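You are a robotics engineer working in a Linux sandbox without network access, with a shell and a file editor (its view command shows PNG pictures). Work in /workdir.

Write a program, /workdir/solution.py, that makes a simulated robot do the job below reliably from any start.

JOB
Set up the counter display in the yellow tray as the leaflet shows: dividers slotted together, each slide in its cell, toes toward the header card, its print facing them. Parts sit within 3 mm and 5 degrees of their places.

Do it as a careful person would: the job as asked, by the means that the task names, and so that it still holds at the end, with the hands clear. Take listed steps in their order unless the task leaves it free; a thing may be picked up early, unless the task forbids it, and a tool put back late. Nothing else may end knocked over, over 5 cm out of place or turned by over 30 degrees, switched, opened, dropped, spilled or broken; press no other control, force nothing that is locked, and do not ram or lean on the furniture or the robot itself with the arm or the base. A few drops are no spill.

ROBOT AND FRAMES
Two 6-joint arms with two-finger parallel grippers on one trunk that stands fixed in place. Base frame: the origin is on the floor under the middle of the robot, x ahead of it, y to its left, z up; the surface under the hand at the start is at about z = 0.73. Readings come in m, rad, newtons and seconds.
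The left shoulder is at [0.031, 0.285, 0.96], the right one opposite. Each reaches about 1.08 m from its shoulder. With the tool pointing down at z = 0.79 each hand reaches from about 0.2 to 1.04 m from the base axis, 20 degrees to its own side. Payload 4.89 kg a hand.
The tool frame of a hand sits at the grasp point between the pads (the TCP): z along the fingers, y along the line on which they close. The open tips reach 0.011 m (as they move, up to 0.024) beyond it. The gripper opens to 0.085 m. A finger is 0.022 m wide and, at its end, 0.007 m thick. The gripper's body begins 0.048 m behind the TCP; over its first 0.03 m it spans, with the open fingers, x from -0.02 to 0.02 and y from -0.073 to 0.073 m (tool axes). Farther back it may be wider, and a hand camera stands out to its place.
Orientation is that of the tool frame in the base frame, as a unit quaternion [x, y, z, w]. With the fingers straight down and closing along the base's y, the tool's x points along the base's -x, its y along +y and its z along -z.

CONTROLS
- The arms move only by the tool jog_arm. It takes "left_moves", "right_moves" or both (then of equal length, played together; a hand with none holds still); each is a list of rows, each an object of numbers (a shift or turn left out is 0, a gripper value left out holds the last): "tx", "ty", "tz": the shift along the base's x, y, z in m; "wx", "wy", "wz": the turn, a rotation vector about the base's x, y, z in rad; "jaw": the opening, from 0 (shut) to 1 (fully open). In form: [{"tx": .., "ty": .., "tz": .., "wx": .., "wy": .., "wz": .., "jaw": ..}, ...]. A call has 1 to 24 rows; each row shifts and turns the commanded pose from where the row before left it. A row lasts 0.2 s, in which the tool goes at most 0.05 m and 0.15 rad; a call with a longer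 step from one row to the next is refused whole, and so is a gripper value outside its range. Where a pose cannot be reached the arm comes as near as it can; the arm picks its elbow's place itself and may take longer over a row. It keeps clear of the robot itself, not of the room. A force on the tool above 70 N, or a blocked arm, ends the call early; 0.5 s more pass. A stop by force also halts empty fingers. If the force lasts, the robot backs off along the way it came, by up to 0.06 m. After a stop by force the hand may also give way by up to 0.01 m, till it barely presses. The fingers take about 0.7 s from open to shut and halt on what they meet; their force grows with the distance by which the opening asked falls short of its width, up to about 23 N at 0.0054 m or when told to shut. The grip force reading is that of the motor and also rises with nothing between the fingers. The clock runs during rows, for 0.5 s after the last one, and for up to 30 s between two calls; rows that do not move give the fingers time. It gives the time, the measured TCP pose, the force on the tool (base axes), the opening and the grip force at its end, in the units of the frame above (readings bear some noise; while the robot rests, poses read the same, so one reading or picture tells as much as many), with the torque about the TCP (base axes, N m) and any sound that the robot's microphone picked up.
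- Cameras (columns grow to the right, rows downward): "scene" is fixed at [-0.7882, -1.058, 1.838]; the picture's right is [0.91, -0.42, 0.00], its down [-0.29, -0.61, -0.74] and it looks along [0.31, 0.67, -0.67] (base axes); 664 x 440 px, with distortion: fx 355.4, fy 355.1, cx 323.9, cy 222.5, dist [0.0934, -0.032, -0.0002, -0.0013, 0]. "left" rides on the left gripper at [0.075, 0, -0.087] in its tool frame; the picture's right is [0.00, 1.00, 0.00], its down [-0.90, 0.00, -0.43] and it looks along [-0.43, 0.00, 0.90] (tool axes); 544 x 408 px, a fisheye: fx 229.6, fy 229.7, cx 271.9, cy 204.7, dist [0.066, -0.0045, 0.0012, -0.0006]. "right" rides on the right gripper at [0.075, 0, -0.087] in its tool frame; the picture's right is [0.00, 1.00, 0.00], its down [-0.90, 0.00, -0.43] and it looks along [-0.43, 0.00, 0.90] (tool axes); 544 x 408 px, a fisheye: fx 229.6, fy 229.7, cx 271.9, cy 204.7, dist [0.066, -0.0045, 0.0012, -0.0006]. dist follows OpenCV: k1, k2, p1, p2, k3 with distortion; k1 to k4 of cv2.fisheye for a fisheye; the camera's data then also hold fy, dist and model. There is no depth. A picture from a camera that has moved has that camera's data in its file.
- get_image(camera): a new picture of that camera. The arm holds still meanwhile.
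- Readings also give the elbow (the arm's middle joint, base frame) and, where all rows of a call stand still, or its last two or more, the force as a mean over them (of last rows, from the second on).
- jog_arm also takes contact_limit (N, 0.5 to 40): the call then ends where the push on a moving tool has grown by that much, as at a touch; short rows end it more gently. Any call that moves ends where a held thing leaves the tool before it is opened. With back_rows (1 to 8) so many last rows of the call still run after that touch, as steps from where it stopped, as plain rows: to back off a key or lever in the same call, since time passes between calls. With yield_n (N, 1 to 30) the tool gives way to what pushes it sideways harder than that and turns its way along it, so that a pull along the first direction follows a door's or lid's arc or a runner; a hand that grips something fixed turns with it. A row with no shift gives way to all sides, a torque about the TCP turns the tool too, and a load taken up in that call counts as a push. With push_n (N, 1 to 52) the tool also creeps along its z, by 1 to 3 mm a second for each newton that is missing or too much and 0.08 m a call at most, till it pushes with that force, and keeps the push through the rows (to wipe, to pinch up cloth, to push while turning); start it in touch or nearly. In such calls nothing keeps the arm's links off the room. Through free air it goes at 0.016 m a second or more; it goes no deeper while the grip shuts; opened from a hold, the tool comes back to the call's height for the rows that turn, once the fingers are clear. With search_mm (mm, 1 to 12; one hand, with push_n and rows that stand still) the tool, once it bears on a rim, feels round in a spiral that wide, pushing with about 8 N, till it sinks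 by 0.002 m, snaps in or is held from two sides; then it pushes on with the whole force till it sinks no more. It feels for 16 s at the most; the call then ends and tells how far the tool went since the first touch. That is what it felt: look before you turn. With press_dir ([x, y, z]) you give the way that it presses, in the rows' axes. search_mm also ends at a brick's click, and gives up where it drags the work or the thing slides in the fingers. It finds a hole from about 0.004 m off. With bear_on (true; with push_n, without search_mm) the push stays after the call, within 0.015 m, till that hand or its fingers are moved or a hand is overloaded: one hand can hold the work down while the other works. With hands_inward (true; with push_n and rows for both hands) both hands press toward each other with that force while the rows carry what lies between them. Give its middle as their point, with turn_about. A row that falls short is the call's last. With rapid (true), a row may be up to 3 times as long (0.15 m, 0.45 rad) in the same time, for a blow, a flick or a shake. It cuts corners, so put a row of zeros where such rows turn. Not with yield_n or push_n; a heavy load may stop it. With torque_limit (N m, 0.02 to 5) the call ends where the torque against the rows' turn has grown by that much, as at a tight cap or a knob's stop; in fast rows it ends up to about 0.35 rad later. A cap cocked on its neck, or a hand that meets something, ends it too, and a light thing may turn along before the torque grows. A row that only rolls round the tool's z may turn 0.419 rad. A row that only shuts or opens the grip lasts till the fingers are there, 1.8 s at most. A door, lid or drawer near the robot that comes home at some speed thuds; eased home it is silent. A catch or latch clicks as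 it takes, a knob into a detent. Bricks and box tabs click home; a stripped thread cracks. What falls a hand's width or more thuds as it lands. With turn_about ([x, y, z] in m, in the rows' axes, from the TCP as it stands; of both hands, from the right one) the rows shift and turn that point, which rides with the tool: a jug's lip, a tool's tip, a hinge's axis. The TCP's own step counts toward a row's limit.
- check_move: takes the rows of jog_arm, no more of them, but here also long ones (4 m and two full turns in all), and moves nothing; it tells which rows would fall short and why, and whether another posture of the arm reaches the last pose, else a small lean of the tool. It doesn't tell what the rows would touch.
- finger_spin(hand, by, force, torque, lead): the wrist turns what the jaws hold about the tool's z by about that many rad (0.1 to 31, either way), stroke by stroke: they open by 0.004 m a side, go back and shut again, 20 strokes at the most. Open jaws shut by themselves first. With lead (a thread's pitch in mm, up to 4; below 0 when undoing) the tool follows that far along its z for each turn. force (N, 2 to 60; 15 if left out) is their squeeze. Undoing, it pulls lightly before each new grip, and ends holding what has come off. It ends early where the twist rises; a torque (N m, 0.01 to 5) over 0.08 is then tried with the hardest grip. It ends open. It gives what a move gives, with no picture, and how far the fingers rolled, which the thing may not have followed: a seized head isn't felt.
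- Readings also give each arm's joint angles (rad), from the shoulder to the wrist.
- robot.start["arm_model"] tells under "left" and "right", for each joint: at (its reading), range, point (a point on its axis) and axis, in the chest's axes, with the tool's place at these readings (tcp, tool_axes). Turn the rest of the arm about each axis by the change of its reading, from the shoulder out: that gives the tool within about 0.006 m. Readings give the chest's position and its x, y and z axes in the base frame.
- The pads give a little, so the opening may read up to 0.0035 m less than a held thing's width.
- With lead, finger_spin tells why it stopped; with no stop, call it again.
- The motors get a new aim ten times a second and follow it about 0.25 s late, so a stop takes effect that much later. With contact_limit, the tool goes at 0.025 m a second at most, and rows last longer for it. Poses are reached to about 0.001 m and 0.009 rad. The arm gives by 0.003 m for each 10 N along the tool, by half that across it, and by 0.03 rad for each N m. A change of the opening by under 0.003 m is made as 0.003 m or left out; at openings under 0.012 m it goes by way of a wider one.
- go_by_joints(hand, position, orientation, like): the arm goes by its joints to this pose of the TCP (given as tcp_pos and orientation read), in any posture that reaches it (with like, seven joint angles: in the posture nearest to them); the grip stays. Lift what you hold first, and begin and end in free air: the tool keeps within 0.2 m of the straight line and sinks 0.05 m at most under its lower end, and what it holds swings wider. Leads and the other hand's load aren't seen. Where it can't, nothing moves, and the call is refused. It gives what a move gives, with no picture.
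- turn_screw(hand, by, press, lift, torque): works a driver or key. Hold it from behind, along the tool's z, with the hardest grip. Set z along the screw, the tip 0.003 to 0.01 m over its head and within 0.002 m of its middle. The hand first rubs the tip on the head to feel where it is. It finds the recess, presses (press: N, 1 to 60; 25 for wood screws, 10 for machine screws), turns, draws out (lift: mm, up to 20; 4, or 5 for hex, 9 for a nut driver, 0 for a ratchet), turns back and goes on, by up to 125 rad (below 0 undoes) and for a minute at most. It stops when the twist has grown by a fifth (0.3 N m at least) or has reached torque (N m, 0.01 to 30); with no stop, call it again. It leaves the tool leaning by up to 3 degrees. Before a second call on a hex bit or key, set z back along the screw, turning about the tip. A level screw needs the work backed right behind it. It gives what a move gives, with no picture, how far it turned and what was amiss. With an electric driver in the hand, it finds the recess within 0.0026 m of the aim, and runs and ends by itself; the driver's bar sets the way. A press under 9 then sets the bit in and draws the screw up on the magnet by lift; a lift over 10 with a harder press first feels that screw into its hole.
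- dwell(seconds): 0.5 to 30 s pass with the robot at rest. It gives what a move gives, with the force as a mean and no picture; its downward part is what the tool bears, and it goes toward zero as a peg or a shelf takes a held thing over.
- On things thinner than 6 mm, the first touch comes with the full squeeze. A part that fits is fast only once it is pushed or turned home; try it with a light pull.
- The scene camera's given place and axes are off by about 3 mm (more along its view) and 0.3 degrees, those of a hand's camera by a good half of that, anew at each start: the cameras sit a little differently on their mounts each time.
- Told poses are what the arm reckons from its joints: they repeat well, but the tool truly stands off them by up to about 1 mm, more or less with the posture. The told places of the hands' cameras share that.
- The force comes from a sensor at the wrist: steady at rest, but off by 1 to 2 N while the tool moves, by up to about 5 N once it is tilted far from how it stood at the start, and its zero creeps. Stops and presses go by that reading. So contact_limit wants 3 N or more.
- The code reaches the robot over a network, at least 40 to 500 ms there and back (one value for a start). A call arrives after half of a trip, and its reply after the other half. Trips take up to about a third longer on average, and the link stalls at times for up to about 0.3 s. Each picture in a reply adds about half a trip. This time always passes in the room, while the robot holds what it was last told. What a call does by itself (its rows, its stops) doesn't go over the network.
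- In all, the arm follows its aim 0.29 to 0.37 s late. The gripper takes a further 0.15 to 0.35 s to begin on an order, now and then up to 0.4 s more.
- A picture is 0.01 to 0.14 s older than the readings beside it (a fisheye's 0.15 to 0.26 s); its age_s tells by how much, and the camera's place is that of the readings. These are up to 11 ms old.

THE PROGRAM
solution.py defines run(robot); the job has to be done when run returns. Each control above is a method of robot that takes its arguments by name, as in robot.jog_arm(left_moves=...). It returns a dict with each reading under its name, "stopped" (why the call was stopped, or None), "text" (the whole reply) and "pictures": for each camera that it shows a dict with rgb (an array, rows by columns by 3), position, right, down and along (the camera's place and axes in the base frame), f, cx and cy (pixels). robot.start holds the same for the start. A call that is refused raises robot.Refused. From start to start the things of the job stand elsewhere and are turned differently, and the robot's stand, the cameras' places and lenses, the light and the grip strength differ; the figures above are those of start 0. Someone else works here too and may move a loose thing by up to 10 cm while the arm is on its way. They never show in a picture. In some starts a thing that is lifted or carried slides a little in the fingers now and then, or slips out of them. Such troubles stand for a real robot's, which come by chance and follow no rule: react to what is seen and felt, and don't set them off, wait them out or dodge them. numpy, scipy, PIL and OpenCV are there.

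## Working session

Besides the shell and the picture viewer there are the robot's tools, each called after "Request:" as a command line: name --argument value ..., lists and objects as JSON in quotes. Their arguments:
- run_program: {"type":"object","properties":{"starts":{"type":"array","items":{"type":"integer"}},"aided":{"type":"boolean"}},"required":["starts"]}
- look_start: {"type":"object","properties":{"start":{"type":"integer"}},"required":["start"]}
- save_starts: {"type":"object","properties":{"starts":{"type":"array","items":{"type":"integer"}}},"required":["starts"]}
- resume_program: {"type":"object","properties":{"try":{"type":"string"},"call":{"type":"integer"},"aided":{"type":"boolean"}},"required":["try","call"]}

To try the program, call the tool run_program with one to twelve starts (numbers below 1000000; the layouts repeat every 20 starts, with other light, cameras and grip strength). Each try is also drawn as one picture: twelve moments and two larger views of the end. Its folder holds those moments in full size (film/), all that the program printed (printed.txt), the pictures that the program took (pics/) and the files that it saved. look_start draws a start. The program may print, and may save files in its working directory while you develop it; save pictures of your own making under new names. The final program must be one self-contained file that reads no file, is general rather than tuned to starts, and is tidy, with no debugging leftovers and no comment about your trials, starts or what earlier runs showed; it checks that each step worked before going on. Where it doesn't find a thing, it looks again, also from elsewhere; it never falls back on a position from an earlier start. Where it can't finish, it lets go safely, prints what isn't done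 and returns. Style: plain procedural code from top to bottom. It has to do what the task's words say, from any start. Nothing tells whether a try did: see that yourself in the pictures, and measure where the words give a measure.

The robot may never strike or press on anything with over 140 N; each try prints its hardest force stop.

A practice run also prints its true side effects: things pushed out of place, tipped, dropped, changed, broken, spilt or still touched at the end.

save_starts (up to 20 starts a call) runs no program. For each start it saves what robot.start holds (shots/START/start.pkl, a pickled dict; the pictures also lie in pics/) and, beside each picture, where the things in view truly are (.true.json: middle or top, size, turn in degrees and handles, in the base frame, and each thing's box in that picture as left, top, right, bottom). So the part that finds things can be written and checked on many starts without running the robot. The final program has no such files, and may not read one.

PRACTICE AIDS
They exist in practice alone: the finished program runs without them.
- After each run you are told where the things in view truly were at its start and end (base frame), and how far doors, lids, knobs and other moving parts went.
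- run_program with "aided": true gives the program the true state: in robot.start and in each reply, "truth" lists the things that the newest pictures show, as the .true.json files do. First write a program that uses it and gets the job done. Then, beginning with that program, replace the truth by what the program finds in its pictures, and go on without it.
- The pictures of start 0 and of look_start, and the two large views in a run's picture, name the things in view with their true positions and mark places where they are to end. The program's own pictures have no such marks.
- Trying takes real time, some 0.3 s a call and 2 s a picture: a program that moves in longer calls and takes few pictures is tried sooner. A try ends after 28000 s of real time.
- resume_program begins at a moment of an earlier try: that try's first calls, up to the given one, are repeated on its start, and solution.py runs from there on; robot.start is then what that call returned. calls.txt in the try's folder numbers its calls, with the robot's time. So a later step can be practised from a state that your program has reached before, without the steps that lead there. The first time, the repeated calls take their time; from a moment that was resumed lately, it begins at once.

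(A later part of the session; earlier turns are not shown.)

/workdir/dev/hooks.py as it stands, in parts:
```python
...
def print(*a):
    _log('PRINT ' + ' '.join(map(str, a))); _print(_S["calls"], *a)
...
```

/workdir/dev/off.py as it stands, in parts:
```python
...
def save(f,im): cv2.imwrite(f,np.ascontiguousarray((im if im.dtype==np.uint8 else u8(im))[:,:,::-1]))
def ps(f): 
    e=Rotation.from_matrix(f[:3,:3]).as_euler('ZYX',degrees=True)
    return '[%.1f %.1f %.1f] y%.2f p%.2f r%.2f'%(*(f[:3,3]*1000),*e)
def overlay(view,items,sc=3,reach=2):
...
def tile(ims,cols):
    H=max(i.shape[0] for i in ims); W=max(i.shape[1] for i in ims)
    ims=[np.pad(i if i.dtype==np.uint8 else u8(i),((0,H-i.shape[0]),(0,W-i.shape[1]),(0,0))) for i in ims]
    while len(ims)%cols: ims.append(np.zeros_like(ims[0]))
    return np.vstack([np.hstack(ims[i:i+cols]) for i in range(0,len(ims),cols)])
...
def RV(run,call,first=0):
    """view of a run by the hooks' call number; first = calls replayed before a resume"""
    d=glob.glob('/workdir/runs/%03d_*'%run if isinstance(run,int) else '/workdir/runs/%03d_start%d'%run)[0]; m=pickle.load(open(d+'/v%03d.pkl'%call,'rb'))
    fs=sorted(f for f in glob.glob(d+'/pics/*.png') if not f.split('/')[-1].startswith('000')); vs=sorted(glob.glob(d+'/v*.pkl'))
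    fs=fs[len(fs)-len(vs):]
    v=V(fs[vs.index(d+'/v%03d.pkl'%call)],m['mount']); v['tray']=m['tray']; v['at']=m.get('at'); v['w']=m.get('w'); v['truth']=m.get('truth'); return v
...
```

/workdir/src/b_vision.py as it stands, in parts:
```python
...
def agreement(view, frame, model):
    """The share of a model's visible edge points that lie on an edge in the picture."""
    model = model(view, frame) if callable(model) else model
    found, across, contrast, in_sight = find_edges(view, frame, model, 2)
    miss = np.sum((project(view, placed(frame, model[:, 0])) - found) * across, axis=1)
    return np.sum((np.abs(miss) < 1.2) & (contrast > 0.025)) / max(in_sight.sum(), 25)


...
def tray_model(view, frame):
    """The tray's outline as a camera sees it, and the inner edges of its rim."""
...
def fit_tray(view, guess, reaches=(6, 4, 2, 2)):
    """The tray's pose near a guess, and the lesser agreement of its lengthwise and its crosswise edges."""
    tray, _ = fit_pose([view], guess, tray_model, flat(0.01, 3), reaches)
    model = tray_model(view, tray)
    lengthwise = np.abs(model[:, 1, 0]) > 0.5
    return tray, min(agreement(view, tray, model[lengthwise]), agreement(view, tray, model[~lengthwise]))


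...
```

Request:
run_program --starts '[500,501,502,503,505,506,508,509,511,514,516,517]' --aided true

```text
start 500: the program ran to its end; ended at 1431 s after 546 calls; force stops 0; side effects: none; picture: runs/037_start500/film.png
truly, at the start (base frame, m): display tray middle [0.579, 0.034, 0.756], turned -88.0 degrees; three-slot divider middle [0.572, 0.358, 0.755], turned 18.0 degrees; one-slot divider middle [0.56, 0.394, 0.755], turned 18.0 degrees; one-slot divider middle [0.583, 0.322, 0.755], turned 18.0 degrees; one-slot divider middle [0.595, 0.286, 0.755], turned 18.0 degrees; header card middle [0.549, 0.427, 0.805], turned 18.0 degrees; blue slide middle [0.677, -0.242, 0.752], turned -93.0 degrees; blue slide middle [0.483, -0.337, 0.752], turned -92.0 degrees; pink slide middle [0.65, -0.419, 0.752], turned -90.0 degrees; pink slide middle [0.486, -0.161, 0.752], turned -85.0 degrees; orange slide middle [0.473, -0.417, 0.752], turned -86.0 degrees; orange slide middle [0.67, -0.158, 0.752], turned -87.0 degrees; green slide middle [0.494, -0.244, 0.752], turned -88.0 degrees; green slide middle [0.672, -0.324, 0.752], turned -84.0 degrees; card stand middle [0.572, 0.358, 0.741], turned -72.0 degrees; leaflet middle [0.896, -0.149, 0.863], turned -81.0 degrees
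truly, at the end (base frame, m): display tray middle [0.576, 0.031, 0.756], turned -88.0 degrees; three-slot divider middle [0.574, 0.031, 0.751], turned -88.0 degrees; one-slot divider middle [0.571, 0.098, 0.751], turned 2.0 degrees; one-slot divider middle [0.573, 0.031, 0.751], turned -178.0 degrees; one-slot divider middle [0.576, -0.036, 0.751], turned -178.0 degrees; header card middle [0.58, 0.178, 0.768], turned 4.0 degrees; blue slide middle [0.645, 0.135, 0.756], turned -89.0 degrees; blue slide middle [0.647, 0.067, 0.756], turned -90.0 degrees; pink slide middle [0.65, 0.001, 0.756], turned -88.0 degrees; pink slide middle [0.652, -0.067, 0.756], turned -89.0 degrees; orange slide middle [0.5, 0.129, 0.756], turned -88.0 degrees; orange slide middle [0.502, 0.063, 0.756], turned -90.0 degrees; green slide middle [0.504, -0.004, 0.756], turned -88.0 degrees; green slide middle [0.506, -0.071, 0.756], turned -89.0 degrees; leaflet middle [0.896, -0.149, 0.863], turned -81.0 degrees
546 END real 1560 s, sim 1430 s, calls 546, looks 149
GAVE UP

start 501: the program ran to its end; ended at 1877 s after 689 calls; force stops 0; side effects: none; picture: runs/037_start501/film.png
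truly, at the start (base frame, m): display tray middle [0.672, 0.055, 0.756], turned -91.0 degrees; three-slot divider middle [0.757, 0.321, 0.755], turned -5.0 degrees; one-slot divider middle [0.76, 0.359, 0.755], turned -5.0 degrees; one-slot divider middle [0.753, 0.283, 0.755], turned -5.0 degrees; one-slot divider middle [0.75, 0.245, 0.755], turned -5.0 degrees; header card middle [0.763, 0.393, 0.805], turned -5.0 degrees; blue slide middle [0.805, -0.243, 0.752], turned -95.0 degrees; blue slide middle [0.577, -0.318, 0.752], turned -93.0 degrees; pink slide middle [0.898, -0.375, 0.752], turned -82.0 degrees; pink slide middle [0.575, -0.16, 0.752], turned -83.0 degrees; orange slide middle [0.571, -0.393, 0.752], turned -92.0 degrees; orange slide middle [0.794, -0.156, 0.752], turned -97.0 degrees; green slide middle [0.6, -0.242, 0.752], turned -93.0 degrees; green slide middle [0.728, -0.328, 0.752], turned -92.0 degrees; card stand middle [0.757, 0.321, 0.741], turned -95.0 degrees; orange sole layer middle [0.785, 0.594, 0.745], turned -90.0 degrees
truly, at the end (base frame, m): display tray middle [0.67, 0.048, 0.756], turned -92.0 degrees; three-slot divider middle [0.668, 0.048, 0.751], turned -92.0 degrees; one-slot divider middle [0.67, 0.115, 0.751], turned -2.0 degrees; one-slot divider middle [0.667, 0.048, 0.751], turned -2.0 degrees; one-slot divider middle [0.665, -0.019, 0.751], turned -2.0 degrees; header card middle [0.816, 0.044, 0.801], turned -92.0 degrees; blue slide middle [0.744, 0.146, 0.756], turned -92.0 degrees; blue slide middle [0.742, 0.079, 0.756], turned -92.0 degrees; pink slide middle [0.74, 0.012, 0.756], turned -91.0 degrees; pink slide middle [0.737, -0.054, 0.756], turned -92.0 degrees; orange slide middle [0.6, 0.151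, 0.756], turned -91.0 degrees; orange slide middle [0.596, 0.084, 0.756], turned -92.0 degrees; green slide middle [0.594, 0.018, 0.756], turned -92.0 degrees; green slide middle [0.592, -0.049, 0.756], turned -92.0 degrees; yellow sole layer middle [0.605, 0.594, 0.745], turned -90.0 degrees; black sole layer middle [0.605, 0.682, 0.745], turned -90.0 degrees
689 END real 2153 s, sim 1877 s, calls 689, looks 184

start 502: the program ran to its end; ended at 1953 s after 770 calls; force stops 0; side effects: none; picture: runs/037_start502/film.png
truly, at the start (base frame, m): display tray middle [0.775, -0.012, 0.756], turned -91.0 degrees; three-slot divider middle [0.796, 0.304, 0.755], turned 27.0 degrees; one-slot divider middle [0.779, 0.337, 0.755], turned 27.0 degrees; one-slot divider middle [0.814, 0.27, 0.755], turned 27.0 degrees; one-slot divider middle [0.831, 0.236, 0.755], turned 27.0 degrees; header card middle [0.763, 0.368, 0.805], turned 27.0 degrees; blue slide middle [0.86, -0.285, 0.752], turned -88.0 degrees; blue slide middle [0.675, -0.372, 0.752], turned -84.0 degrees; pink slide middle [0.867, -0.465, 0.752], turned -97.0 degrees; pink slide middle [0.707, -0.202, 0.752], turned -88.0 degrees; orange slide middle [0.702, -0.476, 0.752], turned -103.0 degrees; orange slide middle [0.912, -0.207, 0.752], turned -90.0 degrees; green slide middle [0.69, -0.286, 0.752], turned -95.0 degrees; green slide middle [0.903, -0.376, 0.752], turned -80.0 degrees; card stand middle [0.796, 0.304, 0.741], turned -63.0 degrees
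truly, at the end (base frame, m): display tray middle [0.773, -0.013, 0.756], turned -93.0 degrees; three-slot divider middle [0.771, -0.013, 0.751], turned -93.0 degrees; one-slot divider middle [0.774, 0.054, 0.751], turned -3.0 degrees; one-slot divider middle [0.77, -0.014, 0.751], turned -3.0 degrees; one-slot divider middle [0.767, -0.08, 0.751], turned -3.0 degrees; header card middle [0.921, -0.022, 0.801], turned -93.0 degrees; blue slide middle [0.851, 0.083, 0.756], turned -93.0 degrees; blue slide middle [0.846, 0.017, 0.756], turned -93.0 degrees; pink slide middle [0.842, -0.05, 0.756], turned -93.0 degrees; pink slide middle [0.838, -0.117, 0.756], turned -93.0 degrees; orange slide middle [0.705, 0.09, 0.756], turned -92.0 degrees; orange slide middle [0.7, 0.024, 0.756], turned -93.0 degrees; green slide middle [0.696, -0.042, 0.756], turned -93.0 degrees; green slide middle [0.692, -0.109, 0.756], turned -93.0 degrees; yellow sole layer middle [0.705, 0.544, 0.745], turned -90.0 degrees; black sole layer middle [0.705, 0.632, 0.745], turned -90.0 degrees
770 END real 2185 s, sim 1953 s, calls 770, looks 163

start 503: the program ran to its end; ended at 1727 s after 573 calls; force stops 0; side effects: none; picture: runs/037_start503/film.png
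truly, at the start (base frame, m): display tray middle [0.673, -0.068, 0.756], turned -89.0 degrees; three-slot divider middle [0.811, 0.217, 0.755], turned 14.0 degrees; one-slot divider middle [0.802, 0.253, 0.755], turned 14.0 degrees; one-slot divider middle [0.82, 0.18, 0.755], turned 14.0 degrees; one-slot divider middle [0.829, 0.143, 0.755], turned 14.0 degrees; header card middle [0.794, 0.287, 0.805], turned 14.0 degrees; blue slide middle [0.786, -0.336, 0.752], turned -85.0 degrees; blue slide middle [0.588, -0.421, 0.752], turned -96.0 degrees; pink slide middle [0.838, -0.524, 0.752], turned -90.0 degrees; pink slide middle [0.599, -0.263, 0.752], turned -84.0 degrees; orange slide middle [0.574, -0.516, 0.752], turned -95.0 degrees; orange slide middle [0.769, -0.256, 0.752], turned -93.0 degrees; green slide middle [0.609, -0.342, 0.752], turned -88.0 degrees; green slide middle [0.805, -0.416, 0.752], turned -86.0 degrees; card stand middle [0.811, 0.217, 0.741], turned -76.0 degrees
truly, at the end (base frame, m): display tray middle [0.512, -0.071, 0.756], turned -88.0 degrees; three-slot divider middle [0.51, -0.072, 0.751], turned -88.0 degrees; one-slot divider middle [0.802, 0.254, 0.755], turned 14.0 degrees; one-slot divider middle [0.487, -0.072, 0.771], turned 3.0 degrees; one-slot divider middle [0.512, -0.139, 0.751], turned 2.0 degrees; header card middle [0.794, 0.287, 0.805], turned 14.0 degrees; blue slide middle [0.786, -0.336, 0.752], turned -85.0 degrees; blue slide middle [0.588, -0.421, 0.752], turned -96.0 degrees; pink slide middle [0.838, -0.524, 0.752], turned -90.0 degrees; pink slide middle [0.599, -0.263, 0.752], turned -84.0 degrees; orange slide middle [0.574, -0.516, 0.752], turned -95.0 degrees; orange slide middle [0.769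, -0.256, 0.752], turned -93.0 degrees; green slide middle [0.609, -0.342, 0.752], turned -88.0 degrees; green slide middle [0.805, -0.416, 0.752], turned -86.0 degrees; yellow sole layer middle [0.605, 0.494, 0.745], turned -90.0 degrees; black sole layer middle [0.605, 0.582, 0.745], turned -90.0 degrees
567 Stopped: the tray is not where it was. Not done: a long divider, a long divider, keeping the tray within reach, the blue slides, the pink slides, the 
573 END real 2179 s, sim 1727 s, calls 573, looks 163

start 505: the program ran to its end; ended at 2021 s after 738 calls; force stops 0; side effects: none; picture: runs/037_start505/film.png
truly, at the start (base frame, m): display tray middle [0.72, 0.154, 0.756], turned 93.0 degrees; three-slot divider middle [0.853, 0.429, 0.755], turned 1.0 degrees; one-slot divider middle [0.852, 0.467, 0.755], turned 1.0 degrees; one-slot divider middle [0.854, 0.391, 0.755], turned 1.0 degrees; one-slot divider middle [0.855, 0.353, 0.755], turned 1.0 degrees; header card middle [0.851, 0.502, 0.805], turned 1.0 degrees; blue slide middle [0.81, -0.138, 0.752], turned -97.0 degrees; blue slide middle [0.627, -0.223, 0.752], turned -95.0 degrees; pink slide middle [0.836, -0.308, 0.752], turned -89.0 degrees; pink slide middle [0.634, -0.044, 0.752], turned -95.0 degrees; orange slide middle [0.651, -0.326, 0.752], turned -77.0 degrees; orange slide middle [0.818, -0.046, 0.752], turned -96.0 degrees; green slide middle [0.656, -0.124, 0.752], turned -91.0 degrees; green slide middle [0.851, -0.225, 0.752], turned -83.0 degrees; card stand middle [0.853, 0.429, 0.741], turned -89.0 degrees
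truly, at the end (base frame, m): display tray middle [0.714, 0.152, 0.756], turned 91.0 degrees; three-slot divider middle [0.716, 0.152, 0.751], turned -89.0 degrees; one-slot divider middle [0.717, 0.084, 0.751], turned -179.0 degrees; one-slot divider middle [0.716, 0.152, 0.751], turned -179.0 degrees; one-slot divider middle [0.715, 0.219, 0.751], turned -179.0 degrees; header card middle [0.565, 0.151, 0.801], turned 91.0 degrees; blue slide middle [0.644, 0.051, 0.756], turned 91.0 degrees; blue slide middle [0.643, 0.118, 0.756], turned 91.0 degrees; pink slide middle [0.642, 0.185, 0.756], turned 91.0 degrees; pink slide middle [0.641, 0.252, 0.756], turned 92.0 degrees; orange slide middle [0.791, 0.054, 0.756], turned 92.0 degrees; orange slide middle [0.788, 0.12, 0.756], turned 91.0 degrees; green slide middle [0.789, 0.188, 0.756], turned 92.0 degrees; green slide middle [0.788, 0.254, 0.756], turned 92.0 degrees; yellow sole layer middle [0.655, 0.694, 0.745], turned -90.0 degrees
738 END real 2184 s, sim 2021 s, calls 738, looks 175

start 506: the program ran to its end; ended at 1457 s after 570 calls; force stops 0; side effects: show header is still touched; picture: runs/037_start506/film.png
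truly, at the start (base frame, m): display tray middle [0.773, 0.041, 0.756], turned -85.0 degrees; three-slot divider middle [0.762, 0.364, 0.755], turned -7.0 degrees; one-slot divider middle [0.767, 0.402, 0.755], turned -7.0 degrees; one-slot divider middle [0.757, 0.326, 0.755], turned -7.0 degrees; one-slot divider middle [0.752, 0.289, 0.755], turned -7.0 degrees; header card middle [0.771, 0.436, 0.805], turned -7.0 degrees; blue slide middle [0.857, -0.247, 0.752], turned -84.0 degrees; blue slide middle [0.684, -0.322, 0.752], turned -84.0 degrees; pink slide middle [0.915, -0.448, 0.752], turned 83.0 degrees; pink slide middle [0.696, -0.157, 0.752], turned -87.0 degrees; orange slide middle [0.696, -0.408, 0.752], turned -85.0 degrees; orange slide middle [0.87, -0.158, 0.752], turned -87.0 degrees; green slide middle [0.696, -0.234, 0.752], turned -88.0 degrees; green slide middle [0.858, -0.347, 0.752], turned -90.0 degrees; card stand middle [0.762, 0.364, 0.741], turned -97.0 degrees; yellow sole layer middle [0.705, 0.594, 0.745], turned -90.0 degrees
truly, at the end (base frame, m): display tray middle [0.744, 0.031, 0.756], turned -85.0 degrees; three-slot divider middle [0.742, 0.031, 0.751], turned -85.0 degrees; one-slot divider middle [0.735, 0.097, 0.751], turned -175.0 degrees; one-slot divider middle [0.741, 0.03, 0.751], turned 5.0 degrees; one-slot divider middle [0.747, -0.036, 0.751], turned -175.0 degrees; header card middle [0.72, 0.053, 1.009], turned 0.0 degrees; blue slide middle [0.806, 0.138, 0.756], turned -85.0 degrees; blue slide middle [0.812, 0.072, 0.756], turned -86.0 degrees; pink slide middle [0.818, 0.004, 0.756], turned -85.0 degrees; pink slide middle [0.825, -0.062, 0.756], turned -84.0 degrees; orange slide middle [0.66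, 0.125, 0.756], turned -86.0 degrees; orange slide middle [0.667, 0.057, 0.756], turned -86.0 degrees; green slide middle [0.672, -0.008, 0.756], turned -85.0 degrees; green slide middle [0.678, -0.076, 0.756], turned -85.0 degrees; leaflet middle [1.095, -0.171, 0.863], turned -98.0 degrees
570 END real 1700 s, sim 1457 s, calls 570, looks 138
GAVE UP

start 508: the program ran to its end; ended at 1505 s after 565 calls; force stops 0; side effects: show header is still touched; picture: runs/037_start508/film.png
truly, at the start (base frame, m): display tray middle [0.74, -0.013, 0.756], turned -92.0 degrees; three-slot divider middle [0.863, 0.279, 0.755], turned -15.0 degrees; one-slot divider middle [0.873, 0.316, 0.755], turned -15.0 degrees; one-slot divider middle [0.853, 0.243, 0.755], turned -15.0 degrees; one-slot divider middle [0.843, 0.206, 0.755], turned -15.0 degrees; header card middle [0.882, 0.35, 0.805], turned -15.0 degrees; blue slide middle [0.817, -0.289, 0.752], turned -86.0 degrees; blue slide middle [0.624, -0.373, 0.752], turned -91.0 degrees; pink slide middle [0.941, -0.466, 0.752], turned -85.0 degrees; pink slide middle [0.637, -0.216, 0.752], turned -89.0 degrees; orange slide middle [0.691, -0.49, 0.752], turned 120.0 degrees; orange slide middle [0.794, -0.202, 0.752], turned -89.0 degrees; green slide middle [0.648, -0.291, 0.752], turned -91.0 degrees; green slide middle [0.804, -0.366, 0.752], turned -94.0 degrees
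truly, at the end (base frame, m): display tray middle [0.738, -0.012, 0.756], turned -92.0 degrees; three-slot divider middle [0.735, -0.011, 0.751], turned 88.0 degrees; one-slot divider middle [0.737, 0.055, 0.751], turned -2.0 degrees; one-slot divider middle [0.736, -0.012, 0.751], turned 178.0 degrees; one-slot divider middle [0.733, -0.079, 0.751], turned 179.0 degrees; header card middle [0.902, 0.355, 1.004], turned -1.0 degrees; blue slide middle [0.813, 0.087, 0.756], turned -91.0 degrees; blue slide middle [0.812, 0.02, 0.756], turned -92.0 degrees; pink slide middle [0.809, -0.048, 0.756], turned -94.0 degrees; pink slide middle [0.808, -0.114, 0.756], turned -92.0 degrees; orange slide middle [0.668, 0.091, 0.756], turned -91.0 degrees; orange slide middle [0.666, 0.025, 0.756], turned -92.0 degrees; green slide middle [0.664, -0.043, 0.756], turned -91.0 degrees; green slide middle [0.661, -0.11, 0.756], turned -92.0 degrees; card stand middle [0.871, 0.303, 0.741], turned -106.0 degrees; orange sole layer middle [0.835, 0.544, 0.745], turned -90.0 degrees
565 END real 1657 s, sim 1505 s, calls 565, looks 127
GAVE UP

start 509: the program ran to its end; ended at 1752 s after 711 calls; force stops 0; side effects: none; picture: runs/037_start509/film.png
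truly, at the start (base frame, m): display tray middle [0.705, -0.006, 0.756], turned -93.0 degrees; three-slot divider middle [0.768, 0.305, 0.755], turned -12.0 degrees; one-slot divider middle [0.776, 0.342, 0.755], turned -12.0 degrees; one-slot divider middle [0.76, 0.268, 0.755], turned -12.0 degrees; one-slot divider middle [0.752, 0.231, 0.755], turned -12.0 degrees; header card middle [0.783, 0.376, 0.805], turned -12.0 degrees; blue slide middle [0.777, -0.29, 0.752], turned -97.0 degrees; blue slide middle [0.639, -0.385, 0.752], turned -77.0 degrees; pink slide middle [0.778, -0.503, 0.752], turned 86.0 degrees; pink slide middle [0.615, -0.203, 0.752], turned -90.0 degrees; orange slide middle [0.571, -0.487, 0.752], turned 106.0 degrees; orange slide middle [0.77, -0.208, 0.752], turned -87.0 degrees; green slide middle [0.621, -0.298, 0.752], turned -89.0 degrees; green slide middle [0.891, -0.413, 0.752], turned 102.0 degrees; card stand middle [0.768, 0.305, 0.741], turned -102.0 degrees
truly, at the end (base frame, m): display tray middle [0.702, -0.003, 0.756], turned -93.0 degrees; three-slot divider middle [0.7, -0.003, 0.751], turned -93.0 degrees; one-slot divider middle [0.702, 0.064, 0.751], turned 177.0 degrees; one-slot divider middle [0.699, -0.003, 0.751], turned -2.0 degrees; one-slot divider middle [0.697, -0.07, 0.751], turned 178.0 degrees; header card middle [0.713, 0.054, 0.78], turned -10.0 degrees; pink slide middle [0.773, -0.04, 0.756], turned -92.0 degrees; pink slide middle [0.769, -0.106, 0.756], turned -95.0 degrees; orange slide middle [0.634, 0.1, 0.756], turned -92.0 degrees; orange slide middle [0.63, 0.034, 0.756], turned -93.0 degrees; green slide middle [0.627, -0.033, 0.756], turned -93.0 degrees; green slide middle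 [0.624, -0.101, 0.756], turned -93.0 degrees; leaflet middle [1.006, -0.123, 0.863], turned -82.0 degrees
711 END real 1815 s, sim 1752 s, calls 711, looks 210
GAVE UP

start 511: the program ran to its end; ended at 1426 s after 563 calls; force stops 0; side effects: none; picture: runs/037_start511/film.png
truly, at the start (base frame, m): display tray middle [0.624, -0.012, 0.756], turned -89.0 degrees; three-slot divider middle [0.733, 0.276, 0.755], turned 17.0 degrees; one-slot divider middle [0.722, 0.313, 0.755], turned 17.0 degrees; one-slot divider middle [0.744, 0.24, 0.755], turned 17.0 degrees; one-slot divider middle [0.755, 0.204, 0.755], turned 17.0 degrees; header card middle [0.712, 0.346, 0.805], turned 17.0 degrees; blue slide middle [0.713, -0.299, 0.752], turned -95.0 degrees; blue slide middle [0.556, -0.386, 0.752], turned -88.0 degrees; pink slide middle [0.749, -0.469, 0.752], turned -90.0 degrees; pink slide middle [0.509, -0.208, 0.752], turned 83.0 degrees; orange slide middle [0.577, -0.473, 0.752], turned -86.0 degrees; orange slide middle [0.681, -0.206, 0.752], turned -84.0 degrees; green slide middle [0.557, -0.287, 0.752], turned -89.0 degrees; green slide middle [0.716, -0.383, 0.752], turned -86.0 degrees; card stand middle [0.733, 0.276, 0.741], turned -73.0 degrees; leaflet middle [0.955, -0.147, 0.863], turned -99.0 degrees
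truly, at the end (base frame, m): display tray middle [0.622, -0.01, 0.756], turned -89.0 degrees; three-slot divider middle [0.62, -0.01, 0.751], turned 91.0 degrees; one-slot divider middle [0.618, 0.057, 0.751], turned -179.0 degrees; one-slot divider middle [0.62, -0.009, 0.751], turned 1.0 degrees; one-slot divider middle [0.622, -0.077, 0.751], turned 1.0 degrees; header card middle [0.663, 0.105, 0.782], turned 6.0 degrees; blue slide middle [0.691, 0.026, 0.756], turned -89.0 degrees; pink slide middle [0.694, -0.041, 0.756], turned -89.0 degrees; pink slide middle [0.696, -0.108, 0.756], turned -89.0 degrees; orange slide middle [0.546, 0.09, 0.756], turned -88.0 degrees; orange slide middle [0.546, 0.023, 0.756], turned -89.0 degrees; green slide middle [0.548, -0.044, 0.756], turned -89.0 degrees; green slide middle [0.549, -0.111, 0.756], turned -90.0 degrees; leaflet middle [0.955, -0.147, 0.863], turned -99.0 degrees
563 END real 1621 s, sim 1426 s, calls 563, looks 140
GAVE UP

start 514: the program ran to its end; ended at 1489 s after 607 calls; force stops 0; side effects: none; picture: runs/037_start514/film.png
truly, at the start (base frame, m): display tray middle [0.687, 0.132, 0.756], turned -88.0 degrees; three-slot divider middle [0.683, 0.425, 0.755], turned 3.0 degrees; one-slot divider middle [0.681, 0.463, 0.755], turned 3.0 degrees; one-slot divider middle [0.685, 0.387, 0.755], turned 3.0 degrees; one-slot divider middle [0.687, 0.349, 0.755], turned 3.0 degrees; header card middle [0.679, 0.498, 0.805], turned 3.0 degrees; blue slide middle [0.776, -0.145, 0.752], turned -93.0 degrees; blue slide middle [0.615, -0.236, 0.752], turned 93.0 degrees; pink slide middle [0.775, -0.323, 0.752], turned -73.0 degrees; pink slide middle [0.6,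 -0.058, 0.752], turned -88.0 degrees; orange slide middle [0.599, -0.334, 0.752], turned -96.0 degrees; orange slide middle [0.765, -0.064, 0.752], turned -88.0 degrees; green slide middle [0.588, -0.134, 0.752], turned -93.0 degrees; green slide middle [0.772, -0.223, 0.752], turned -86.0 degrees; card stand middle [0.683, 0.425, 0.741], turned -87.0 degrees; yellow sole layer middle [0.605, 0.694, 0.745], turned -90.0 degrees
truly, at the end (base frame, m): display tray middle [0.678, 0.136, 0.756], turned -87.0 degrees; three-slot divider middle [0.676, 0.136, 0.751], turned 93.0 degrees; one-slot divider middle [0.672, 0.203, 0.751], turned 3.0 degrees; one-slot divider middle [0.676, 0.136, 0.751], turned 3.0 degrees; one-slot divider middle [0.679, 0.069, 0.751], turned -177.0 degrees; header card middle [0.682, 0.262, 0.775], turned 3.0 degrees; blue slide middle [0.745, 0.24, 0.756], turned -87.0 degrees; blue slide middle [0.749, 0.173, 0.756], turned -87.0 degrees; pink slide middle [0.752, 0.106, 0.756], turned -87.0 degrees; pink slide middle [0.755, 0.041, 0.756], turned -88.0 degrees; orange slide middle [0.6, 0.233, 0.756], turned -87.0 degrees; orange slide middle [0.604, 0.166, 0.756], turned -88.0 degrees; green slide middle [0.607, 0.098, 0.756], turned -87.0 degrees; green slide middle [0.61, 0.032, 0.756], turned -89.0 degrees; leaflet middle [1.014, -0.084, 0.863], turned -106.0 degrees
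607 END real 1626 s, sim 1488 s, calls 607, looks 155
GAVE UP

start 516: the program ran to its end; ended at 1933 s after 633 calls; force stops 0; side effects: none; picture: runs/037_start516/film.png
truly, at the start (base frame, m): display tray middle [0.758, 0.082, 0.756], turned -92.0 degrees; three-slot divider middle [0.725, 0.372, 0.755], turned 15.0 degrees; one-slot divider middle [0.715, 0.409, 0.755], turned 15.0 degrees; one-slot divider middle [0.735, 0.336, 0.755], turned 15.0 degrees; one-slot divider middle [0.745, 0.299, 0.755], turned 15.0 degrees; header card middle [0.706, 0.443, 0.805], turned 15.0 degrees; blue slide middle [0.913, -0.189, 0.752], turned -84.0 degrees; blue slide middle [0.651, -0.272, 0.752], turned -75.0 degrees; pink slide middle [0.806, -0.361, 0.752], turned -89.0 degrees; pink slide middle [0.65, -0.108, 0.752], turned -88.0 degrees; orange slide middle [0.625, -0.374, 0.752], turned -102.0 degrees; orange slide middle [0.827, -0.106, 0.752], turned -89.0 degrees; green slide middle [0.631, -0.181, 0.752], turned 89.0 degrees; green slide middle [0.813, -0.282, 0.752], turned -82.0 degrees; card stand middle [0.725, 0.372, 0.741], turned -75.0 degrees
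truly, at the end (base frame, m): display tray middle [0.718, 0.082, 0.756], turned -91.0 degrees; three-slot divider middle [0.716, 0.082, 0.751], turned 89.0 degrees; one-slot divider middle [0.715, 0.411, 0.755], turned 15.0 degrees; one-slot divider middle [0.686, 0.082, 0.772], turned -1.0 degrees; one-slot divider middle [0.714, 0.014, 0.751], turned -1.0 degrees; header card middle [0.707, 0.442, 0.805], turned 15.0 degrees; blue slide middle [0.913, -0.189, 0.752], turned -84.0 degrees; blue slide middle [0.651, -0.272, 0.752], turned -75.0 degrees; pink slide middle [0.806, -0.361, 0.752], turned -89.0 degrees; pink slide middle [0.65, -0.108, 0.752], turned -88.0 degrees; orange slide middle [0.625, -0.374, 0.752], turned -102.0 degrees; orange slide middle [0.827, -0.106, 0.752], turned -89.0 degrees; green slide middle [0.631, -0.181, 0.752], turned 89.0 degrees; green slide middle [0.813, -0.282, 0.752], turned -82.0 degrees; yellow sole layer middle [0.655, 0.644, 0.745], turned -90.0 degrees; card stand middle [0.724, 0.374, 0.741], turned -75.0 degrees
627 Stopped: the tray is not where it was. Not done: a long divider, a long divider, keeping the tray within reach, the blue slides, the pink slides, the 
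633 END real 2354 s, sim 1933 s, calls 633, looks 169

start 517: the program ran to its end; ended at 1497 s after 596 calls; force stops 0; side effects: none; picture: runs/037_start517/film.png
truly, at the start (base frame, m): display tray middle [0.84, 0.006, 0.756], turned -89.0 degrees; three-slot divider middle [0.77, 0.31, 0.755], turned -18.0 degrees; one-slot divider middle [0.781, 0.346, 0.755], turned -18.0 degrees; one-slot divider middle [0.758, 0.274, 0.755], turned -18.0 degrees; one-slot divider middle [0.747, 0.238, 0.755], turned -18.0 degrees; header card middle [0.792, 0.38, 0.805], turned -18.0 degrees; blue slide middle [0.92, -0.295, 0.752], turned -92.0 degrees; blue slide middle [0.717, -0.379, 0.752], turned -93.0 degrees; pink slide middle [0.966, -0.482, 0.752], turned -91.0 degrees; pink slide middle [0.701, -0.203, 0.752], turned -92.0 degrees; orange slide middle [0.72, -0.464, 0.752], turned -91.0 degrees; orange slide middle [0.934, -0.217, 0.752], turned -88.0 degrees; green slide middle [0.7, -0.296, 0.752], turned -95.0 degrees; green slide middle [0.892, -0.375, 0.752], turned -91.0 degrees; card stand middle [0.77, 0.31, 0.741], turned -108.0 degrees
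truly, at the end (base frame, m): display tray middle [0.746, 0.002, 0.756], turned -89.0 degrees; three-slot divider middle [0.744, 0.002, 0.751], turned 91.0 degrees; one-slot divider middle [0.742, 0.069, 0.751], turned 2.0 degrees; one-slot divider middle [0.743, 0.001, 0.751], turned 1.0 degrees; one-slot divider middle [0.745, -0.065, 0.751], turned -179.0 degrees; header card middle [0.747, 0.141, 0.772], turned -11.0 degrees; blue slide middle [0.815, 0.105, 0.756], turned -89.0 degrees; blue slide middle [0.817, 0.037, 0.756], turned -89.0 degrees; pink slide middle [0.818, -0.03, 0.756], turned -89.0 degrees; pink slide middle [0.82, -0.096, 0.756], turned -90.0 degrees; orange slide middle [0.669, 0.102, 0.756], turned -89.0 degrees; orange slide middle [0.671, 0.035, 0.756], turned -89.0 degrees; green slide middle [0.672, -0.032, 0.756], turned -89.0 degrees; green slide middle [0.673, -0.1, 0.756], turned -90.0 degrees
596 END real 1728 s, sim 1497 s, calls 596, looks 146
GAVE UP
```

```bash
cd /workdir; python3 dev/dropsum.py 037 | cut -c1-330
```

```text
037_start500
  32 cross at 143 | z20 p-0 r1 sh0.69 |  | ok 59s
  82 long at 126 | z3 p-0 r-96 sh0.91 | pass | ok 130s
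  149 long at 172 | z3 p-0 r94 sh0.91 | pass | ok 207s
  236 long at 354 | z39 p0 r-0 sh0.87 | 253:left hand did not get to its place; | ok 173sTraceback (most recent call last):
  File "/workdir/dev/dropsum.py", line 7, in <module>
    c,t=l.split()[:2]; t=float(t)
                         ~~~~~^^^
ValueError: could not convert string to float: ','
```

```bash
cd /workdir && sed -i "s/        c,t=l.split()\[:2\]; t=float(t)/        if not re.match(r' *\\\\d+ +\\\\d+ ',l): continue\n        c,t=l.split()[:2]; t=float(t)/" dev/dropsum.py && python3 dev/dropsum.py 037 | cut -c1-300
```

```text
037_start500
  32 cross at 143 | z20 p-0 r1 sh0.69 |  | ok 59s
  82 long at 126 | z3 p-0 r-96 sh0.91 | pass | ok 130s
  149 long at 172 | z3 p-0 r94 sh0.91 | pass | ok 207s
  236 long at 354 | z39 p0 r-0 sh0.87 | 253:left hand did not get to its place; | ok 173s
  475 header at 90 |  | 483:tray was not found.; 490:tray was not found.; 497:tray was not found.; 504:tray was not found.; 511:tray was not found.; 518:tray was not found.; 525:tray was not found.; 532:tray was not found.; 539:tray was not found.; 546:tray was not found.; | NOT RECOVERED
037_start501
  32 cross at 226 | z40 p0 r0 sh0.79 |  | ok 56s
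  81 long at 56 | z44 p-5 r90 sh0.99 | pass | ok 115s
  146 long at 194 | z38 p-0 r-5 sh0.86 |  | ok 55s
  194 long at 177 | z25 p0 r87 sh0.99 | pass | ok 116s
  446 header at 311 | z81 p4 r2 sh0.90 | 482:fallen card was not found.; 517:fallen card was not found.; | ok 285s
  542 header at 293 | z24 p0 r90 sh0.98 | pass | ok 154s
  591 header at 140 | z49 p-3 r79 sh0.98 | 627:fallen card was not found.; pass | ok 249s
037_start502
  41 cross at 40 | z26 p-8 r92 sh1.00 | pass | ok 116s
  110 long at 60 | z28 p8 r72 sh0.92 | pass | ok 115s
  178 long at 175 | z33 p3 r84 sh0.97 | pass | ok 113s
  245 long at 286 | z24 p0 r89 sh0.98 | pass | ok 114s
  540 header at 140 | z50 p3 r79 sh0.98 | slide slide pass | ok 190s
  613 header at 134 | z49 p3 r79 sh0.98 | slide slide pass | ok 191s
  684 header at 197 | z35 p6 r80 sh0.95 | pass | ok 156s
037_start503
  32 cross at 217 | z40 p-0 r-0 sh0.87 |  | ok 53s
  78 long at 200 | z39 p-0 r1 sh0.95 |  | ok 53s
  126 long at 237 | z38 p0 r2 sh0.94 | 146:SLIP; | ok 105s
   567 1708 PRINT Stopped: the tray is not where it was. Not done: a long divider, a long divider, keeping the tray within reach, the blue slid
037_start505
  41 cross at 256 | z35 p0 r-4 sh0.67 |  | ok 56s
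  89 long at 134 | z3 p-0 r-83 sh0.85 | pass | ok 202s
  180 long at 150 | z3 p0 r96 sh0.82 | pass | ok 207s
  271 long at 142 | z4 p0 r97 sh0.89 | pass pass 325:right fingers did not get hold.; pass | ok 277s
  615 header at 118 | z51 p-2 r47 sh0.92 |  | ok 87s
  646 header at 114 | z51 p-1 r46 sh0.94 |  | ok 87s
  677 header at 216 | z36 p1 r79 sh0.97 |  | ok 88s
037_start506
  53 cross at 133 | z19 p0 r1 sh0.66 |  | ok 54s
  103 long at 197 | z4 p0 r96 sh0.91 | pass | ok 118s
  171 long at 3 | z48 p-7 r39 sh0.99 |  | ok 53s
  217 long at 178 | z3 p0 r88 sh0.91 | pass | ok 119s
  442 header at 156 | z42 p-4 r64 sh0.97 | pass | ok 135s
  488 header at 179 | z40 p-6 r70 sh0.98 | 496:tray was not found.; 503:tray was not found.; 535:left hand did not get to its place; 540:left hand did not get to its place; 545:left hand did not get to its place; 550:left hand did not get to its place; 555:left hand did not get to its place; 560:lef
037_start508
  32 cross at 138 | z4 p0 r86 sh0.73 | pass | ok 123s
  103 long at 154 | z4 p-0 r-93 sh0.85 | pass | ok 193s
  193 long at 182 | z3 p0 r88 sh0.89 | pass | ok 123s
  260 long at 131 | z14 p1 r9 sh0.81 |  | ok 56s
  470 header at 283 | z24 p0 r90 sh0.98 | pass | ok 153s
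037_start509
  36 cross at 217 | z19 p0 r15 sh0.64 | 71:fallen card was not found.; | ok 177s
  136 long at 200 | z2 p0 r91 sh0.90 | pass | ok 123s
  206 long at 227 | z24 p0 r89 sh0.99 | pass | ok 115s
  273 long at 284 | z24 p0 r88 sh0.99 | pass | ok 122s
  640 header at 124 |  | 648:tray was not found.; 655:tray was not found.; 662:tray was not found.; 669:tray was not found.; 676:tray was not found.; 683:tray was not found.; 690:tray was not found.; 697:tray was not found.; 704:tray was not found.; 711:tray was not found.; | NOT RECOVERED
037_start511
  32 cross at 121 | z30 p8 r51 sh0.79 | pass | ok 125s
  100 long at 61 | z46 p-5 r88 sh0.99 | pass | ok 114s
  164 long at 165 | z32 p1 r60 sh0.93 | pass | ok 117s
  230 long at 143 | z23 p6 r110 sh0.91 | pass | ok 132s
  465 header at 185 | z42 p2 r74 sh0.98 |  | ok 84s
  492 header at 119 |  | 500:tray was not found.; 507:tray was not found.; 514:tray was not found.; 521:tray was not found.; 528:tray was not found.; 535:tray was not found.; 542:tray was not found.; 549:tray was not found.; 556:tray was not found.; 563:tray was not found.; | NOT RECOVERED
037_start514
  32 cross at 139 | z3 p-0 r86 sh0.75 | pass | ok 185s
  119 long at 207 | z3 p0 r97 sh0.90 | 141:left fingers did not get hold.; pass | ok 238s
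  230 long at 51 | z40 p-1 r90 sh0.99 | pass | ok 110s
  297 long at 206 | z25 p0 r87 sh0.99 | pass | ok 111s
  536 header at 121 |  | 544:tray was not found.; 551:tray was not found.; 558:tray was not found.; 565:tray was not found.; 572:tray was not found.; 579:tray was not found.; 586:tray was not found.; 593:tray was not found.; 600:tray was not found.; 607:tray was not found.; | NOT RECOVERED
037_start516
  41 cross at 140 | z18 p6 r87 sh0.78 | pass | ok 196s
  130 long at 40 | z40 p-1 r91 sh1.00 | pass | ok 115s
  197 long at 131 | z15 p-0 r30 sh0.84 |  | ok 57s
   627 1912 PRINT Stopped: the tray is not where it was. Not done: a long divider, a long divider, keeping the tray within reach, the blue slid
037_start517
  42 cross at 160 | z3 p0 r96 sh0.75 | pass | ok 180s
  132 long at 113 | z3 p0 r97 sh0.88 | pass | ok 120s
  201 long at 198 | z24 p-0 r88 sh0.99 | pass | ok 112s
  268 long at 14 | z41 p-5 r88 sh1.00 | pass | ok 112s
  481 header at 151 | z58 p0 r33 sh0.94 | pass | ok 131s
  525 header at 122 |  | 533:tray was not found.; 540:tray was not found.; 547:tray was not found.; 554:tray was not found.; 561:tray was not found.; 568:tray was not found.; 575:tray was not found.; 582:tray was not found.; 589:tray was not found.; 596:tray was not found.; | NOT RECOVERED
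```

```bash
cd /workdir && cat > /tmp/a.py <<'E'
exec(open('/workdir/dev/off.py').read())
ims=[]
for st,c0 in ((500,475),(509,640),(511,492),(514,536),(517,525),(506,488)):
    cs=sorted(int(f[-7:-4]) for f in glob.glob('/workdir/runs/037_start%d/v*.pkl'%st)); cs=[c for c in cs if c>c0][:3]
    for k,c in enumerate(cs):
        v=RV((37,st),c); t,sh=fit_tray(v,v['tray'],(14,8,4,2)); m=tray_model(v,t); L=np.abs(m[:,1,0])>0.5
        T=[x for x in v['truth'] if x['name'].startswith('display')]
        print(st,c,ps(t),'%.2f %.2f'%(agreement(v,t,m[L]),agreement(v,t,m[~L])),'was',ps(v['tray']),T[0]['centre'] if T else '')
        if k==0: ims.append(overlay(v,[(t,tray_model)],2)[0:520,250:850])
save('/tmp/o.png',tile(ims,3))
E
python3 /tmp/a.py | sed 's/ p0.00 r0.00//g; s/ p-0.00 r0.00//g'
```

```text
500 479 [574.9 30.9 730.0] y1.64 0.53 0.95 was [577.3 31.7 730.0] y1.72 [0.576, 0.031, 0.756]
500 481 [575.1 31.3 730.0] y1.58 0.56 0.96 was [577.3 31.7 730.0] y1.72 [0.576, 0.031, 0.756]
500 483 [576.1 30.9 730.0] y1.69 0.54 0.98 was [577.3 31.7 730.0] y1.72 [0.576, 0.031, 0.756]
509 644 [700.9 -1.0 730.0] y-2.64 0.89 0.91 was [703.1 -3.7 730.0] y-2.67 [0.702, -0.003, 0.756]
509 646 [700.9 -1.0 730.0] y-2.64 0.93 0.93 was [703.1 -3.7 730.0] y-2.67 [0.702, -0.003, 0.756]
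509 648 [701.0 -0.8 730.0] y-2.63 0.84 0.92 was [703.1 -3.7 730.0] y-2.67 [0.702, -0.003, 0.756]
511 496 [622.7 -8.9 730.0] y1.29 0.60 0.84 was [621.4 -9.6 730.0] y1.21 [0.622, -0.01, 0.756]
511 498 [621.8 -8.6 730.0] y1.24 0.56 0.72 was [621.4 -9.6 730.0] y1.21 [0.622, -0.01, 0.756]
511 500 [622.5 -9.0 730.0] y1.30 0.60 0.84 was [621.4 -9.6 730.0] y1.21 [0.622, -0.01, 0.756]
514 540 [677.7 135.7 730.0] y2.79 0.54 0.96 was [679.4 136.1 730.0] y2.67 [0.678, 0.136, 0.756]
514 542 [677.7 136.0 730.0] y2.71 0.53 0.93 was [679.4 136.1 730.0] y2.67 [0.678, 0.136, 0.756]
514 544 [677.4 135.9 730.0] y2.80 0.54 0.95 was [679.4 136.1 730.0] y2.67 [0.678, 0.136, 0.756]
517 529 [744.9 3.0 730.0] y1.67 0.49 0.95 was [746.4 0.8 730.0] y1.22 [0.746, 0.002, 0.756]
517 531 [745.7 2.5 730.0] y1.69 0.52 0.98 was [746.4 0.8 730.0] y1.22 [0.746, 0.002, 0.756]
517 533 [745.1 3.3 730.0] y1.65 0.62 0.90 was [746.4 0.8 730.0] y1.22 [0.746, 0.002, 0.756]
506 492 [743.7 31.5 730.0] y5.73 0.53 0.88 was [745.1 32.8 730.0] y5.69 [0.745, 0.033, 0.756]
506 494 [744.3 31.2 730.0] y5.68 0.55 0.88 was [745.1 32.8 730.0] y5.69 [0.745, 0.033, 0.756]
506 496 [743.9 31.6 730.0] y5.71 0.58 1.00 was [745.1 32.8 730.0] y5.69 [0.745, 0.033, 0.756]
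```

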